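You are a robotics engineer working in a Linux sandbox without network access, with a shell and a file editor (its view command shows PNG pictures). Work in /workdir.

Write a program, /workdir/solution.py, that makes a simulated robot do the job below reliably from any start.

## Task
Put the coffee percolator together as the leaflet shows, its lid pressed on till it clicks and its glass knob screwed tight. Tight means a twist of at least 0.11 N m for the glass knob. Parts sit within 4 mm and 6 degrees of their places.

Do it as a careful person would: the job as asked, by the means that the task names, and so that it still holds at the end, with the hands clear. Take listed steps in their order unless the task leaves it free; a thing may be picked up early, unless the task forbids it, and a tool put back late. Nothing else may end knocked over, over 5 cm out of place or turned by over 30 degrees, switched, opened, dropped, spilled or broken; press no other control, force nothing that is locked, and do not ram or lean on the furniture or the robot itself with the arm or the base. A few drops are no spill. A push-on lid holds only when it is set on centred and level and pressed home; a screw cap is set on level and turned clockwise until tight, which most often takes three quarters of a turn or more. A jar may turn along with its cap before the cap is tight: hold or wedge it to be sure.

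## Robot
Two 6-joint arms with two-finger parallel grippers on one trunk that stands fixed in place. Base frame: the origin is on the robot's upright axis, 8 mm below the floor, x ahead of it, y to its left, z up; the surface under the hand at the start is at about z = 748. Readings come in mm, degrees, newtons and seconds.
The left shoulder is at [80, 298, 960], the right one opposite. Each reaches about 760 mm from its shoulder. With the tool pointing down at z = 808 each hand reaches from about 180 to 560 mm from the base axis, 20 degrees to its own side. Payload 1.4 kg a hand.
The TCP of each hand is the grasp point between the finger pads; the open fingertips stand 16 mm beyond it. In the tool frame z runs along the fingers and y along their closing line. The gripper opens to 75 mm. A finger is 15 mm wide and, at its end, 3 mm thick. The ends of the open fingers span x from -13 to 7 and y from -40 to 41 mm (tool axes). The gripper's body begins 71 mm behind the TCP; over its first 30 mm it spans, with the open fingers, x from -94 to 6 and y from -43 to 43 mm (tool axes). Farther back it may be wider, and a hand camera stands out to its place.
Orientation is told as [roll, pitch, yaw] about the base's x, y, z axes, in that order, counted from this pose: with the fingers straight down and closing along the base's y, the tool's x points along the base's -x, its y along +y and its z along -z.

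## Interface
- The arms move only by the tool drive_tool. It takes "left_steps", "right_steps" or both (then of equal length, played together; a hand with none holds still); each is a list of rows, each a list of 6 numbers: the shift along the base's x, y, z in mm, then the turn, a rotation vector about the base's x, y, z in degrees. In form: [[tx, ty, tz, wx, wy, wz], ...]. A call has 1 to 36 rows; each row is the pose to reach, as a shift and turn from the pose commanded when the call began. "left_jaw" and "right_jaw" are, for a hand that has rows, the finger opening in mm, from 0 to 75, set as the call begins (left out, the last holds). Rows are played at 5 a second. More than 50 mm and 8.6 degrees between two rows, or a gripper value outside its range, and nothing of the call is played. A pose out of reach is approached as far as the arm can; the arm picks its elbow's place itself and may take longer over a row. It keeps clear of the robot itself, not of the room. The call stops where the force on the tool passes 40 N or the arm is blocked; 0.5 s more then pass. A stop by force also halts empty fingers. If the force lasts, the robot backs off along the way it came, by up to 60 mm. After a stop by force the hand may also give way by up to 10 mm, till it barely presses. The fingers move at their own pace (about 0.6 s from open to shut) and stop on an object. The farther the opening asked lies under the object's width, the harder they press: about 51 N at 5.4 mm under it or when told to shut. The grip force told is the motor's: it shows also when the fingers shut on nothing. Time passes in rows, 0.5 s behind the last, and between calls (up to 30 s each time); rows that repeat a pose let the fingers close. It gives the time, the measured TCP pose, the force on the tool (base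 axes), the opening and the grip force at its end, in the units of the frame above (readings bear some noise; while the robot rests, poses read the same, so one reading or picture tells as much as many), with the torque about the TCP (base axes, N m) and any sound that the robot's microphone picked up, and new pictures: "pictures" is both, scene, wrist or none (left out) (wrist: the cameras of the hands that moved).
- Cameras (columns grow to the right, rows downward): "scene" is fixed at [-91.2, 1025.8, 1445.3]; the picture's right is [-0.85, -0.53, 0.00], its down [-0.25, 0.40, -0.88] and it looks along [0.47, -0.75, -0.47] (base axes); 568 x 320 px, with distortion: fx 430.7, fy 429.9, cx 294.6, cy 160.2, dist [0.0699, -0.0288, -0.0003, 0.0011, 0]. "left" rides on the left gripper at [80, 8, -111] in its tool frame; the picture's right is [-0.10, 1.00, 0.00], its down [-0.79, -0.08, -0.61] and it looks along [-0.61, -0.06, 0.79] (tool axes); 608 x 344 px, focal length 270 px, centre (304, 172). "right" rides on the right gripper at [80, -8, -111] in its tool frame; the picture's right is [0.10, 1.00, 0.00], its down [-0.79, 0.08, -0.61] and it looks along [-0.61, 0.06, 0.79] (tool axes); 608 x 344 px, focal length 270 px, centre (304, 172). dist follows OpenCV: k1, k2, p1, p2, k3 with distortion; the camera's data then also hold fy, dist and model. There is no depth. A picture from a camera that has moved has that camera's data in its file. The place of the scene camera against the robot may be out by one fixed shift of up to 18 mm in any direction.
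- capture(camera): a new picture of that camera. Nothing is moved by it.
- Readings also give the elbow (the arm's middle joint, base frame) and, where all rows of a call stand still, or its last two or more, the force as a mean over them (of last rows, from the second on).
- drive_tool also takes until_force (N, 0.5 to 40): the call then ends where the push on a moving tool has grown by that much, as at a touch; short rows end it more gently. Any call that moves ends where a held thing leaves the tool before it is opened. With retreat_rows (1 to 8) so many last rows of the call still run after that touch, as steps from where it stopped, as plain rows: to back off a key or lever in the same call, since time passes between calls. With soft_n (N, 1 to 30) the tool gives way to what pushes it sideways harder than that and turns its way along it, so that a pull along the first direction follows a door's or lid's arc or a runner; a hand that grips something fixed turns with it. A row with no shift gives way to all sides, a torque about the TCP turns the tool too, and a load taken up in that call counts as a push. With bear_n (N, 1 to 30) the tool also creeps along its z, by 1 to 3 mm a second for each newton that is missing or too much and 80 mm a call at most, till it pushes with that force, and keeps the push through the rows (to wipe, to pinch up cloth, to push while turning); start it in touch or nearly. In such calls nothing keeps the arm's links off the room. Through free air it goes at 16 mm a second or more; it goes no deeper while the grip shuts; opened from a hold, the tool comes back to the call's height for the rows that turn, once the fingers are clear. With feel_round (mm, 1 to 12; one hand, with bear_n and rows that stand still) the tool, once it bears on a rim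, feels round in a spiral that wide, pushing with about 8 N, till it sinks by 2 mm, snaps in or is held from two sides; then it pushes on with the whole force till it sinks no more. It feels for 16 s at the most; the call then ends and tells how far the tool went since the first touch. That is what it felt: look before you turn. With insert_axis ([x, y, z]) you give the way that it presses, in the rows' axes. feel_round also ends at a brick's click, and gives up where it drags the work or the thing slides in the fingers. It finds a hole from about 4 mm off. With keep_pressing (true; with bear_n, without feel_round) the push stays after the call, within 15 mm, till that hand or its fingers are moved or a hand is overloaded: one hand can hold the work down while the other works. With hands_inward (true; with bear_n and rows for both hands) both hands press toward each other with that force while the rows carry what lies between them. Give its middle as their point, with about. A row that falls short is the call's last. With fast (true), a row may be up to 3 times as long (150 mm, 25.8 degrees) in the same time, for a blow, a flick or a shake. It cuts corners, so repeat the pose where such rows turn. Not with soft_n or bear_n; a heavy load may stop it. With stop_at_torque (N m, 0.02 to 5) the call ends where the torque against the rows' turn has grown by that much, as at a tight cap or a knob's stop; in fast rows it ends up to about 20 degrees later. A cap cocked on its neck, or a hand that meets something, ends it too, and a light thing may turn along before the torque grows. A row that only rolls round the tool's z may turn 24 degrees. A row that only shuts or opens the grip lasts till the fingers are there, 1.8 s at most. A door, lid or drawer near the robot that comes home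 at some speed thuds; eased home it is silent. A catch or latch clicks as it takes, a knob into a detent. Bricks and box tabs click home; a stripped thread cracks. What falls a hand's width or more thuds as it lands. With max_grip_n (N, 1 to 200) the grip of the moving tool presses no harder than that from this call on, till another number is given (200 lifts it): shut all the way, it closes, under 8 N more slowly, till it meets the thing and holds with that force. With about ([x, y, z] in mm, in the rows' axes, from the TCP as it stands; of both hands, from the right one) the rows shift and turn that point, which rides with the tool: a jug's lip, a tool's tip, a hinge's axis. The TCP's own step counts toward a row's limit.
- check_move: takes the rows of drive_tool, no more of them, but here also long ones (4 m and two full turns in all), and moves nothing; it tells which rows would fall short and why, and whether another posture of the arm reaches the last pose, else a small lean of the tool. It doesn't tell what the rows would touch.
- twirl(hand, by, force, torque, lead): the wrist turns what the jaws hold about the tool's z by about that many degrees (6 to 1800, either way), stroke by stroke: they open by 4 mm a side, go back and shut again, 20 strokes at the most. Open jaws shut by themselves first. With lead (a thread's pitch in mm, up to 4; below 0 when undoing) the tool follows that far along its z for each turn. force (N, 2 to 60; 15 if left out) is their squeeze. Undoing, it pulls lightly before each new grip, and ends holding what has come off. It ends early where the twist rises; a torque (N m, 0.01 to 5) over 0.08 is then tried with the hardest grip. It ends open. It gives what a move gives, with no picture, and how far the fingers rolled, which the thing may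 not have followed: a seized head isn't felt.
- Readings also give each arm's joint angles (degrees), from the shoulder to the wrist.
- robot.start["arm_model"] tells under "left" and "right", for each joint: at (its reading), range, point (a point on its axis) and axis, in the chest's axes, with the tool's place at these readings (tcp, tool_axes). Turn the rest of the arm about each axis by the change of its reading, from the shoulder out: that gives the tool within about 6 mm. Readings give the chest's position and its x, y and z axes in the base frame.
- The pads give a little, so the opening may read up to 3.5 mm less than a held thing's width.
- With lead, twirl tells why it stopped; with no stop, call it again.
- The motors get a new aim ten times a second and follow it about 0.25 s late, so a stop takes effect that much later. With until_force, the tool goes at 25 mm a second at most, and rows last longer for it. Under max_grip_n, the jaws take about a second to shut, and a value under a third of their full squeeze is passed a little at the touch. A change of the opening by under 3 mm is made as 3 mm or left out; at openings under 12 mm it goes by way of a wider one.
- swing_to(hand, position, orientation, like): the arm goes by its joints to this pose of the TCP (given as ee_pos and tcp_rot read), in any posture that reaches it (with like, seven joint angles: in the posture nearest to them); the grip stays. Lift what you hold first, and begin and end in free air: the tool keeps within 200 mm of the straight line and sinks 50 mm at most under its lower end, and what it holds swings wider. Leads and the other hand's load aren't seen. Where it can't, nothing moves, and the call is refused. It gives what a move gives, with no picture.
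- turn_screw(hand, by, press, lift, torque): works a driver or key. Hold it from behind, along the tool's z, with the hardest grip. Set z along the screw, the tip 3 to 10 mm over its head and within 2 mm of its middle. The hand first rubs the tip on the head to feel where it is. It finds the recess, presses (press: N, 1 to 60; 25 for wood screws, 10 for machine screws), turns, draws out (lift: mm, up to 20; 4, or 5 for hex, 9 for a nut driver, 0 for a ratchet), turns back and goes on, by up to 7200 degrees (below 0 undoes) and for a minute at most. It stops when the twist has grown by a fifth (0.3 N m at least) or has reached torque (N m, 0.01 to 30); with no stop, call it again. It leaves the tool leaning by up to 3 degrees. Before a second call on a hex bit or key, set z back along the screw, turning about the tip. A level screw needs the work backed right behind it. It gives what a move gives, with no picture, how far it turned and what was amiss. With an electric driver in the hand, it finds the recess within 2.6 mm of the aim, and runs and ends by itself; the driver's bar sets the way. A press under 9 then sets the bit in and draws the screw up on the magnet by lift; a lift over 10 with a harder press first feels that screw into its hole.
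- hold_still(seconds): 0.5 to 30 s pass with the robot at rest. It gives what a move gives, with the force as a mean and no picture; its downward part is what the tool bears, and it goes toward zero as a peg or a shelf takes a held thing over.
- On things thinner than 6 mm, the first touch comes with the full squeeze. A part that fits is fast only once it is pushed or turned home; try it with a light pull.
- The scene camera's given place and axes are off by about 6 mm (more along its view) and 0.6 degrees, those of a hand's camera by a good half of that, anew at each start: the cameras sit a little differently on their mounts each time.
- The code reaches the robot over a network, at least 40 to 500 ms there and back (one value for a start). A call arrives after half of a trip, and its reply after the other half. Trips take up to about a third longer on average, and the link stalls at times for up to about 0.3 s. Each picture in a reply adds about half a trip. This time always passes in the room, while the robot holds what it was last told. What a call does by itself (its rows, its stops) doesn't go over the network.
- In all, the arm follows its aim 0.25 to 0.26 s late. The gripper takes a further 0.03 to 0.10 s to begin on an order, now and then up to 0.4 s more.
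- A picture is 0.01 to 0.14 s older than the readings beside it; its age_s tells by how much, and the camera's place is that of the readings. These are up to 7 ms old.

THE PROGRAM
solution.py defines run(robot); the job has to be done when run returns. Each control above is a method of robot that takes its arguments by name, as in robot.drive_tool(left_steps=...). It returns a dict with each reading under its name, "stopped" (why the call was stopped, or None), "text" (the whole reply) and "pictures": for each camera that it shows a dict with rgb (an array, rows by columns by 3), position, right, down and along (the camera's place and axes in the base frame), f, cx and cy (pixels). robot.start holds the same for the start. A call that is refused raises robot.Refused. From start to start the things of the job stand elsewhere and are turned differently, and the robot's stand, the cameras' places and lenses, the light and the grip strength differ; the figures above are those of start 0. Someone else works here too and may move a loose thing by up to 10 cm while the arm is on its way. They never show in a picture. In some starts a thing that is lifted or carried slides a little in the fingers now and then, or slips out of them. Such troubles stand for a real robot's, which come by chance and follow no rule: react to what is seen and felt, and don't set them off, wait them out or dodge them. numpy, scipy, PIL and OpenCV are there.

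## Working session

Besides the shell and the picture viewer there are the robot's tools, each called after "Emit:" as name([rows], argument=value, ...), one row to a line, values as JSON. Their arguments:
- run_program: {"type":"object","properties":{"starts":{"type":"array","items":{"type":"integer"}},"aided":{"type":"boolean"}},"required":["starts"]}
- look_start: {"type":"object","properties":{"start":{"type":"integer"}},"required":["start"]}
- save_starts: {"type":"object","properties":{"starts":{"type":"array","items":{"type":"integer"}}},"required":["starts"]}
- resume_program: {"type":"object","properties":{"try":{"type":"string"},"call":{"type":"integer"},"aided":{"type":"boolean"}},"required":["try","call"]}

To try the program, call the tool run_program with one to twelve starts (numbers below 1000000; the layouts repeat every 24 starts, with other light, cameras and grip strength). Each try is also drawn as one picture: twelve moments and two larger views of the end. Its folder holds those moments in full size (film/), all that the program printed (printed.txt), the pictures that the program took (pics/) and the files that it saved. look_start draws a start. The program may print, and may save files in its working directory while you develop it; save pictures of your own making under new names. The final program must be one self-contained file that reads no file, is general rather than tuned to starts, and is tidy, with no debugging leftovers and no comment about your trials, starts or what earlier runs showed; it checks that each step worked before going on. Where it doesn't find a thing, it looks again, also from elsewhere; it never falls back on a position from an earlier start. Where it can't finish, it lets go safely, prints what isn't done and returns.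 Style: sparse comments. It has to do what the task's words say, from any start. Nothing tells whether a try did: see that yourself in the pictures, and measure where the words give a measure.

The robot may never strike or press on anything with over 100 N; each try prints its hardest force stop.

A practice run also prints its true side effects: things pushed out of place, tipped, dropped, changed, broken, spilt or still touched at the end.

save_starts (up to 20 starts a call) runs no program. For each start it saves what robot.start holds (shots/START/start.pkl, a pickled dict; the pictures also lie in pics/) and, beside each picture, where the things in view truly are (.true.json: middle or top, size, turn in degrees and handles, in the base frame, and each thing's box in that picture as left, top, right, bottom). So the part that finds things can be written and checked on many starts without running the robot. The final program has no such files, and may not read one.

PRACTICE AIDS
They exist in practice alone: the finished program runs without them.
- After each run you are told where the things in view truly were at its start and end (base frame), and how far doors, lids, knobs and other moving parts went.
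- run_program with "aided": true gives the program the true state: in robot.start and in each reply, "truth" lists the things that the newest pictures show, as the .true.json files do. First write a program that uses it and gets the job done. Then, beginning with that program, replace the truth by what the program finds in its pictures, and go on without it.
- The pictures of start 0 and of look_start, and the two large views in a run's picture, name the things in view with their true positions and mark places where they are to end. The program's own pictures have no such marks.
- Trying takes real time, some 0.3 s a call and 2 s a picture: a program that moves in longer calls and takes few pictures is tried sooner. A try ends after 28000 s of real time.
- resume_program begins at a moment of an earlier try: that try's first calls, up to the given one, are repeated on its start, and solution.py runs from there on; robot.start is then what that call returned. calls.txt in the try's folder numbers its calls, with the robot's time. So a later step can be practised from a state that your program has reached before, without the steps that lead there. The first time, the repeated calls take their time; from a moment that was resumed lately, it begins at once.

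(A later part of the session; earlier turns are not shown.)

View /workdir/pics/m.png

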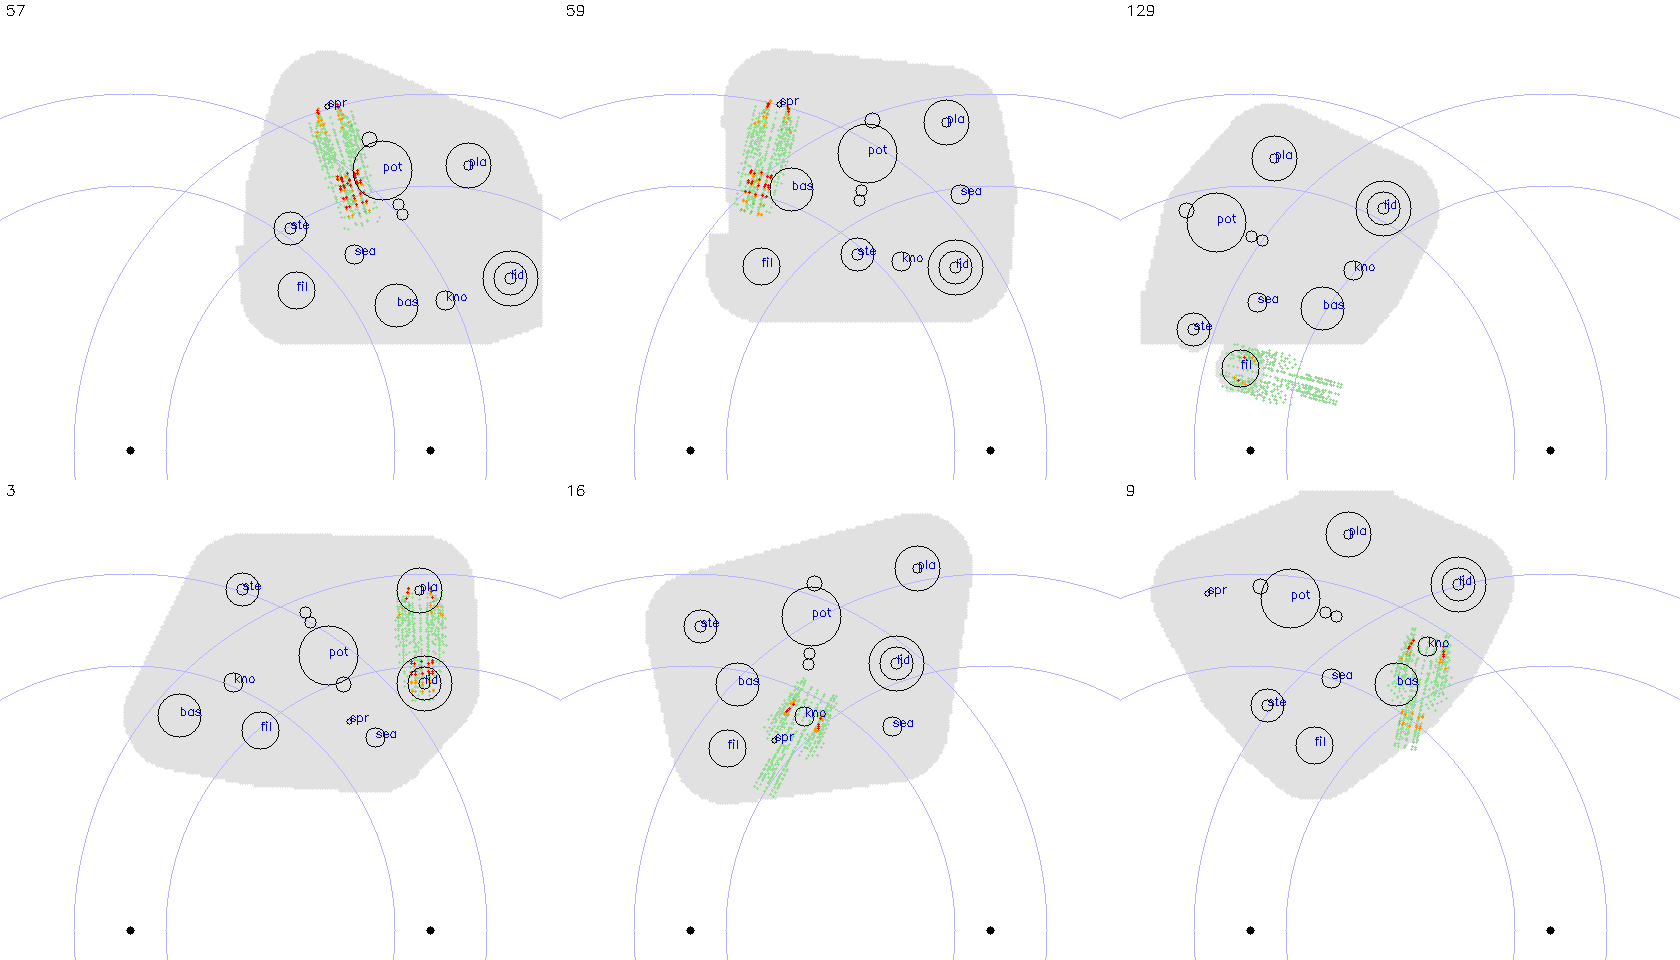

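```bash
cd /workdir && grep -v "find\|  at \|held" runs/015_start42/log.txt | cut -c1-210 | head -70; cat runs/021_start42/log.txt | cut -c1-220 | head -40; cat runs/024_start42/log.txt | cut -c1-250 | tail -22
```

```text
table 747.8 handle 333
stem left cost 2.83 pitch 48.0 31.1
#1  pre 0.67 [ 0.83 -0.15  0.3   0.05  0.05 -0.05] [ 1.46 -0.04 -0.11] [0.]
  grip 6.7 43.5
#4#5  align [ 6.42 -7.42  4.45] tilt 1.66 [0.65, 0.75, 0.72] [ 0.65  0.   -0.11  0.04 -0.04 -0.04] T[ -6.4   5.4 152. ] t1
#6#7  align [ 0.45  0.02 -1.49] tilt 0.3 [0.64, 0.76, 0.76] [ 0.71 -0.27  0.12 -0.   -0.03 -0.06] T[ -2.4  -0.6 159. ] t0
#8#9  align [ 5.09 -3.18  1.53] tilt 0.63 [0.56, 0.72] [-0.15 -0.01 -1.28  0.05  0.07 -0.05] T[-5.4  2.4  7. ] t1
#10#11  align [ 0.7   0.17 -0.97] tilt 0.31 [0.55, 0.72] [ 0.09 -0.46 -1.3   0.05  0.06 -0.  ] T[-2.4  0.4  9. ] t1
  dip [-0.82  1.1  -6.15]
  down [-1.52  0.93  3.83]
#12#13   true T[-2.4  0.4  4. ] t0 T[-2.4  0.4  4. ] t0
#14#15  inspect [-1.4   0.65  2.95] 0.07 stem [-1.57  0.6   2.95] [0.65, 0.74] T[-2.4  0.4  4. ] t0 T[-2.4  0.4  4. ] t0
spring right cost 5.99 pitch 20.0 83.8
#16  pre 0.44 [ 0.14  0.06 -0.25  0.    0.01 -0.  ] [ 0.89 -0.13  0.19] [0.1]
  grip 13.7 11.5
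#20#21  align [ 1.83  1.28 -0.9 ] tilt 0.45 [0.4, 0.79, 0.75, 0.48] [ 0.    0.24  0.05 -0.08  0.12  0.1 ] T[ -7.4  -3.6 167. ] t2
#23#24  align [-1.06  0.46  2.56] tilt 1.36 [0.63, 0.69, 0.76, 0.53] [ 0.89 -0.13  1.26 -0.11  0.14  0.06] T[ -5.4  -2.6 167. ] t2
#26#27  align [ 0.35  0.1  -0.4 ] tilt 1.05 [0.58, 0.48, 0.75, 0.52] [ 0.81 -0.11  1.45 -0.17  0.13  0.08] T[ -6.4  -2.6 170. ] t2
  dip [-1.12 -0.86 -9.58]
  down [ -1.04  -0.51 125.83]
#28#29   true T[ -7.4  -2.6 133. ] t7 T[-5.4 -1.6  4. ] t2
#30#31  inspect [-1.34  0.78 69.11] 0.01 stem [-1.3   0.51  3.81] [0.74, 0.75, 0.0] T[-2.4  0.4 70. ] t0 T[-2.4  0.4  4. ] t0
basket left cost 0.54 pitch 28.0 128.2
#32  pre 0.64 [ 0.9  -0.34  1.09  0.05  0.1  -0.02] [1.4  1.01 0.18] [0.35]
  grip 12.9 36.0
#36#37  align [-0.8   0.87  1.53] tilt 0.46 [0.69, 0.75, 0.71, 0.73] [ 0.53 -0.01  1.81  0.17 -0.08 -0.12] T[ -2.4   0.4 165. ] t1
#39#40  align [1.09 0.54 0.17] tilt 0.92 [0.54, 0.75, 0.7, 0.75] [ 0.25 -0.07  1.13 -0.02 -0.08 -0.03] T[ -4.4   1.4 165. ] t1
#42#43  align [ 0.31 -0.05  0.6 ] tilt 0.58 [0.69, 0.76, 0.69, 0.76] [ 0.36 -0.2   1.55  0.19 -0.1  -0.1 ] T[ -3.4   1.4 165. ] t1
  dip [ -1.33   0.69 -12.39]
  down [ -0.16   0.07 121.85]
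#44#45   true T[ -2.4   2.4 121. ] t1 T[-2.4  1.4  4. ] t0
#46#47  inspect [-0.27  0.96 90.21] 0.27 stem [-0.36  1.06  4.13] [0.68, 0.65, 0.82] T[-2.4  1.4 90. ] t0 T[-2.4  1.4  4. ] t0
filter left cost 0.54 pitch 28.0 160.5
#48  pre 0.72 [ 0.5  -0.36  0.96  0.02 -0.   -0.  ] [0.65 1.29 0.23] [0.41]
  grip 21.5 25.5
#52#53  align [ 1.02 -1.73  4.04] tilt 0.13 [0.76, 0.8, 0.77, 0.77] [ 0.76 -0.21  1.3  -0.   -0.03 -0.06] T[ -2.4   3.4 146. ] t0
#55#56  align [0.75 0.52 0.58] tilt 1.04 [0.69, 0.56, 0.75, 0.74] [ 0.66 -0.6   1.36  0.02 -0.07 -0.07] T[ -2.4   1.4 149. ] t1
#58#59  align [ 0.28 -0.01  0.49] tilt 0.72 [0.68, 0.56, 0.75, 0.74] [ 0.65 -0.72  1.37  0.1  -0.02 -0.03] T[ -2.4   1.4 149. ] t1
#61#62  align [-0.53 -0.08 -0.52] tilt 0.23 [0.76, 0.76, 0.76, 0.75] [ 0.55 -0.46  1.48  0.02  0.01  0.  ] T[ -0.4   1.4 135. ] t0
  dip [ -1.     1.47 -10.24]
  down [  0.49   0.97 106.25]
#63#64   true T[ -1.4   2.4 106. ] t0 T[-2.4  1.4  4. ] t0
#65#66  inspect [-0.52  2.14 90.93] 0.46 stem [-0.99  1.26  4.38] [0.73, 0.75, 0.77] T[-1.4  2.4 93. ] t0 T[-2.4  1.4  4. ] t0
plate right cost 12.18 pitch 40.0 194.4
#67  pre 0.34 [ 0.62  0.17  0.08  0.02  0.01 -0.02] [ 1.63 -0.85  0.12] [0.04]
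  grip 19.6 36.5
#71#72  align [2.52 0.12 4.65] tilt 0.72 [0.41, 0.49, 0.69, 0.45] [ 0.57  0.02  0.24 -0.07  0.09  0.08] T[ -8.4  -3.6 162. ] t2
#74#75  align [ 0.36  0.88 -2.26] tilt 2.69 [0.4, 0.65, 0.72, 0.46] [ 0.58  0.26  0.56 -0.18  0.08  0.05] T[ -6.4  -4.6 167. ] t3
#77#78  align [0.23 0.12 2.22] tilt 2.32 [0.44, 0.74, 0.7, 0.43] [ 0.43  0.13  0.53 -0.04  0.06 -0.02] T[ -6.4  -2.6 162. ] t2
#80#81  align [0.1  0.48 1.99] tilt 2.48 [0.44, 0.73, 0.71, 0.44] [ 0.25  0.19  0.43 -0.13 -0.04  0.12] T[ -5.4  -3.6 163. ] t2
#83#84  align [0.39 0.3  1.93] tilt 2.38 [0.46, 0.74, 0.7, 0.43] [ 0.2   0.11  0.14 -0.08  0.01  0.07] T[ -6.4  -2.6 162. ] t2
  dip [ 1.52  1.72 -3.93]
  down [  1.73   1.42 135.85]
#85#86   true T[ -3.4  -1.6 136. ] t1 T[-2.4  0.4  4. ] t1
#87#88  inspect [  0.04   1.19 129.99] 0.13 stem [0.15 1.3  4.13] [0.69, 0.64, 0.84] T[ -1.4   1.4 130. ] t0 T[-1.4  1.4  4. ] t0
lid right cost 0.0 pitch 24.0 305.1
#89  pre 0.83 [ 0.59  0.12 -0.12 -0.06  0.07  0.02] [ 2.38 -0.24  0.22] [0.57]
  grip 25.2 32.7
#93#94  align [3.64 0.04 4.83] tilt 0.74 [0.51, 0.77, 0.78, 0.63] [ 0.23 -0.07  0.37  0.04  0.01  0.01] T[ -6.4   0.4 153. ] t1
#96#97  align [ 1.25 -1.23 -0.86] tilt 0.71 [0.61, 0.75, 0.79, 0.63] [0.38 0.45 0.55 0.02 0.08 0.07] T[ -3.4   0.4 159. ] t1
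#99#100  align [ 0.42  0.3  -0.78] tilt 1.3 [0.76, 0.76, 0.78, 0.65] [ 0.25  0.56  0.38 -0.    0.12  0.01] T[ -2.4  -0.6 158. ] t1
  dip [-1.4  -0.49 -9.9 ]
  down [  0.21   0.98 145.99]
#101#102   true T[ -2.4  -0.6 141. ] t5 T[-1.4  1.4  4. ] t0
#103#104  inspect [ -0.48   0.54 141.11] 0.23 stem [-0.36  2.1   4.13] [0.71, 0.0, 0.59] T[ -2.4  -0.6 141. ] t5 T[-1.4  1.4  4. ] t0
seal ring right cost 16.3 pitch 48.0 338.0
#105  pre 0.44 [ 0.32  0.16  0.04 -0.    0.07 -0.01] [ 0.98 -0.11  0.06] [0.13]
  grip 27.0 7.3
#109#110  align [ 2.05 -0.21  0.47] tilt 0.97 [0.32, 0.46, 0.8, 0.38] [-0.74  0.23 -1.06 -0.06  0.04 -0.08] T[ -3.4  -2.6 181. ] t2
#112#113  align [ 1.64  2.3  -0.3 ] tilt 2.17 [0.37, 0.46, 0.73, 0.5] [ 0.15  0.17 -0.28 -0.09 -0.07 -0.  ] T[ -0.4  -3.6 183. ] t2
seal ring right 11.39 48.0
#1 pick [0.9] [7.28 3.28 1.1 ] [ 40.62  29.28 -34.41]
#2 pick [0.85, 0.85] [6.18 2.41 1.92] [-3.36 -2.32 -0.5 ]
#3 pick [0.88, 0.86] [6.56 3.12 1.57] [-0.73  0.04 -0.83]
 grip 37.7 1.0
#4#5   d [3.01 4.58 0.42]
hover rel [ -5.4   -4.39 191.63] (out,left) [-6.94 -0.54] lean [0.51 0.24] potlean [-0.06  0.06] [0.71, 0.57, 0.74, 0.68] T[ -6.4  -2.6 191. ] t0 ('yaw', -28.0, 'tilt', 0) ('yaw', -18.0)
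#6#7   d [2.88 5.16 0.43]
hover rel [  0.42  -1.14 184.57] (out,left) [-0.3  -1.17] lean [0.17 0.24] potlean [-0.06  0.01] [0.72, 0.63, 0.76, 0.65] T[ -1.4   1.4 184. ] t1 ('yaw', -28.0, 'tilt', 0) ('yaw', -19.0)
#8#9   d [2.79 4.88 0.65]
hover rel [  0.06   0.45 185.08] (out,left) [0.31 0.33] lean [-0.14  0.1 ] potlean [-0.04  0.03] [0.73, 0.66, 0.75, 0.7] T[ -1.4   2.4 184. ] t1 ('yaw', -28.0, 'tilt', 0) ('yaw', -18.0)
#10#11   d [1.57 4.07 0.34]
dip rel [  0.85  -0.56 175.  ] (out,left) [ 0.38 -0.94] lean [2.44 0.83] potlean [-0.55 -0.  ] [0.54, 0.34, 0.74, 0.69] T[ -1.4   2.4 172. ] t10 ('yaw', -28.0, 'tilt', 0) ('yaw', -17.0)
#12#13   d [2.58 4.67 0.44]
dip rel [  0.71  -1.21 172.59] (out,left) [-0.11 -1.4 ] lean [-1.15  1.07] potlean [0.15 0.05] [0.5, 0.38, 0.76, 0.59] T[ -1.4   1.4 171. ] t10 ('yaw', -28.0, 'tilt', 0) ('yaw', -17.0)
[-2.6, -3.2, 1.9]
#14#15T[ -0.4  -0.6 162. ] t0  ([428.0, -59.0, 822.0], [747.0, 897.0], 'yaw', -28.0, 'tilt', 0)
== ck 363 ring done 393.3
  find knob 0.07 [ 428.49 -207.17  748.11] 0.38
#16([413.0, -212.0, 763.0], [747.0, 778.0], 'yaw', -80.0, 'tilt', 0)
knob right 0.0 24.0
#17 pick [0.71] [-11.59  -4.56  -2.2 ] [  8.38   0.28 -53.  ]
#18 pick [0.71, 0.68] [-10.98  -4.73  -2.62] [ 1.82  0.09 -0.35]
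#19 pick [0.72, 0.72] [-11.56  -4.66  -2.08] [-1.55 -0.4  -0.35]
#20 pick [0.72, 0.73] [-11.56  -4.65  -2.19] [-0.83 -0.28 -0.38]
 grip 40.0 21.0
#21#22   d [1.77 3.51 0.53]
hover rel [ -3.35  -2.03 188.22] (out,left) [-3.91  0.23] lean [ 2.33 -0.25] potlean [0.04 0.16] [0.83, 0.76, 0.76, 0.84] T[ -3.4  -1.6 188. ] t1 ('yaw', -28.0, 'tilt', 0) ('yaw', -60.0)
#23#24   d [2.24 2.89 0.83]
hover rel [ -0.05   0.91 184.75] (out,left) [0.47 0.78] lean [ 1.44 -0.26] potlean [0.02 0.2 ] [0.87, 0.83, 0.76, 0.71] T[ -1.4   1.4 185. ] t1 ('yaw', -28.0, 'tilt', 0) ('yaw', -60.0)
#25#26   d [1.52 3.06 0.45]
dip rel [ -0.45  -0.37 178.26] (out,left) [-0.58 -0.05] lean [ 2.43 -0.31] potlean [-0.01  0.24] [0.82, 0.84, 0.77, 0.81] T[ -1.4   0.4 178. ] t0 ('yaw', -28.0, 'tilt', 0) ('yaw', -60.0)
== ck 390 knob on 422.0
0 0 lag [-0.1  -0.25  0.1  -0.12 -0.08 -0.03] T [0.1, 0.1, 0.09] e [-0.43  0.3  -1.38] T[ -0.5   1.2 171. ] t0 27.0 -44.0 -29.0
0 -15 lag [ 0.01 -0.26  0.04 -0.02  0.23  0.24] T [0.04, -0.01, 0.12] e [-0.37  0.29 -1.72] T[ -0.5   1.2 171. ] t0 13.0 -44.0 -29.0
0 -30 lag [ 0.09 -0.31  0.09 -0.11  0.3   0.1 ] T [0.19, 0.05, 0.06] e [-0.34 -0.02 -1.94] T[ -0.5   1.2 171. ] t0 -3.0 -44.0 -29.0
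0 -45 lag [ 0.17 -0.23  0.07 -0.24  0.38 -0.22] T [0.32, -0.04, 0.05] e [-0.67 -0.4  -1.6 ] T[ -0.5   1.2 171. ] t0 -18.0 -45.0 -29.0
#1#2   d [1.1  2.9  0.58]
regrip rel [  0.26   0.23 170.51] (out,left) [0.35 0.04] lean [-0.2   0.09] potlean [ 0.08 -0.04] [0.73, 0.8, 0.77, 0.83] T[ -0.5   1.2 171. ] t0 ('yaw', -29.0, 'tilt', 0) ('yaw', -18.0)
1 30 lag [-0.12  0.04  0.04 -0.09  0.04  0.39] T [-0.04, 0.09, 0.05] e [-0.42  0.62  0.39] T[ -0.5   1.2 171. ] t0 -33.0 -45.0 -29.0
1 15 lag [-0.    0.13 -0.22  0.22  0.18  0.46] T [-0.13, 0.04, 0.07] e [-0.02  0.22  0.02] T[ -0.5   1.2 171. ] t0 -48.0 -45.0 -29.0
1 0 lag [-0.03 -0.05 -0.04  0.04  0.24  0.67] T [-0.17, -0.02, 0.12] e [-0.26  0.27 -0.57] T[ -0.5   1.2 170. ] t0 -62.0 -45.0 -29.0
1 -15 lag [-0.11 -0.15  0.12 -0.16  0.77  1.42] T [0.03, 0.06, 0.27] e [-1.57  1.3  -0.74] T[ -0.7   0.4 170. ] t0 -76.0 -55.0 -39.0
1 -30 lag [-0.31 -0.05 -0.02  0.1   0.86  1.19] T [0.02, 0.09, 0.26] e [-2.53  3.26 -0.67] T[ -0.6   0.5 170. ] t0 -91.0 -70.0 -52.0
1 -45 lag [-0.21  0.06 -0.23  0.72  0.95  1.47] T [0.01, 0.11, 0.27] e [-1.18  3.77 -0.61] T[ -0.1   1.  170. ] t0 -106.0 -85.0 -66.0
#3#4   d [1.8  2.56 0.4 ]
regrip rel [  0.19   0.08 170.18] (out,left) [ 0.21 -0.04] lean [ 0.   -0.05] potlean [-0.01 -0.06] [0.73, 0.81, 0.78, 0.85] T[ -0.1   1.  170. ] t0 ('yaw', -66.0, 'tilt', 0) ('yaw', -106.0)
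2 30 lag [-0.16  0.13 -0.13 -0.67  0.37  0.95] T [-0.04, 0.02, 0.23] e [-3.58 -0.28 -0.33] T[  0.3   1.2 170. ] t0 -120.0 -98.0 -79.0
2 15 lag [-0.16  0.42 -0.63 -0.01  0.75  0.98] T [0.03, 0.07, 0.3] e [-3.74  0.81 -0.31] T[  0.4   1.  170. ] t0 -135.0 -113.0 -93.0
2 0 lag [-0.15  0.08 -0.18 -0.35  0.93  1.28] T [-0.04, 0.02, 0.24] e [-3.62  1.04 -0.79] T[ -0.3   0.5 170. ] t0 -149.0 -128.0 -106.0
2 -15 lag [-0.19 -0.09 -0.06  0.36  1.09  1.48] T [-0.06, 0.03, 0.21] e [-1.33  3.47 -0.82] T[  1.    0.6 170. ] t0 -164.0 -142.0 -120.0
2 -30 lag [-0.19 -0.02 -0.23  0.85  0.83  1.42] T [-0.02, 0.11, 0.25] e [-0.09  3.64 -0.83] T[  0.7   0.4 170. ] t0 -179.0 -157.0 -134.0
2 -45 lag [-0.27 -0.36  0.4   0.36  0.82  1.  ] T [0.04, 0.11, 0.27] e [-0.31  4.91 -0.72] T[  0.8   0.6 170. ] t0 166.0 -172.0 -148.0
#5#6   d [1.4  3.   0.74]
regrip rel [ -0.04   0.21 170.16] (out,left) [0.09 0.2 ] lean [0.12 0.02] potlean [ 0.   -0.05] [0.71, 0.76, 0.77, 0.84] T[  0.8   0.6 170. ] t0 ('yaw', -148.0, 'tilt', 0) ('yaw', 166.0)
```

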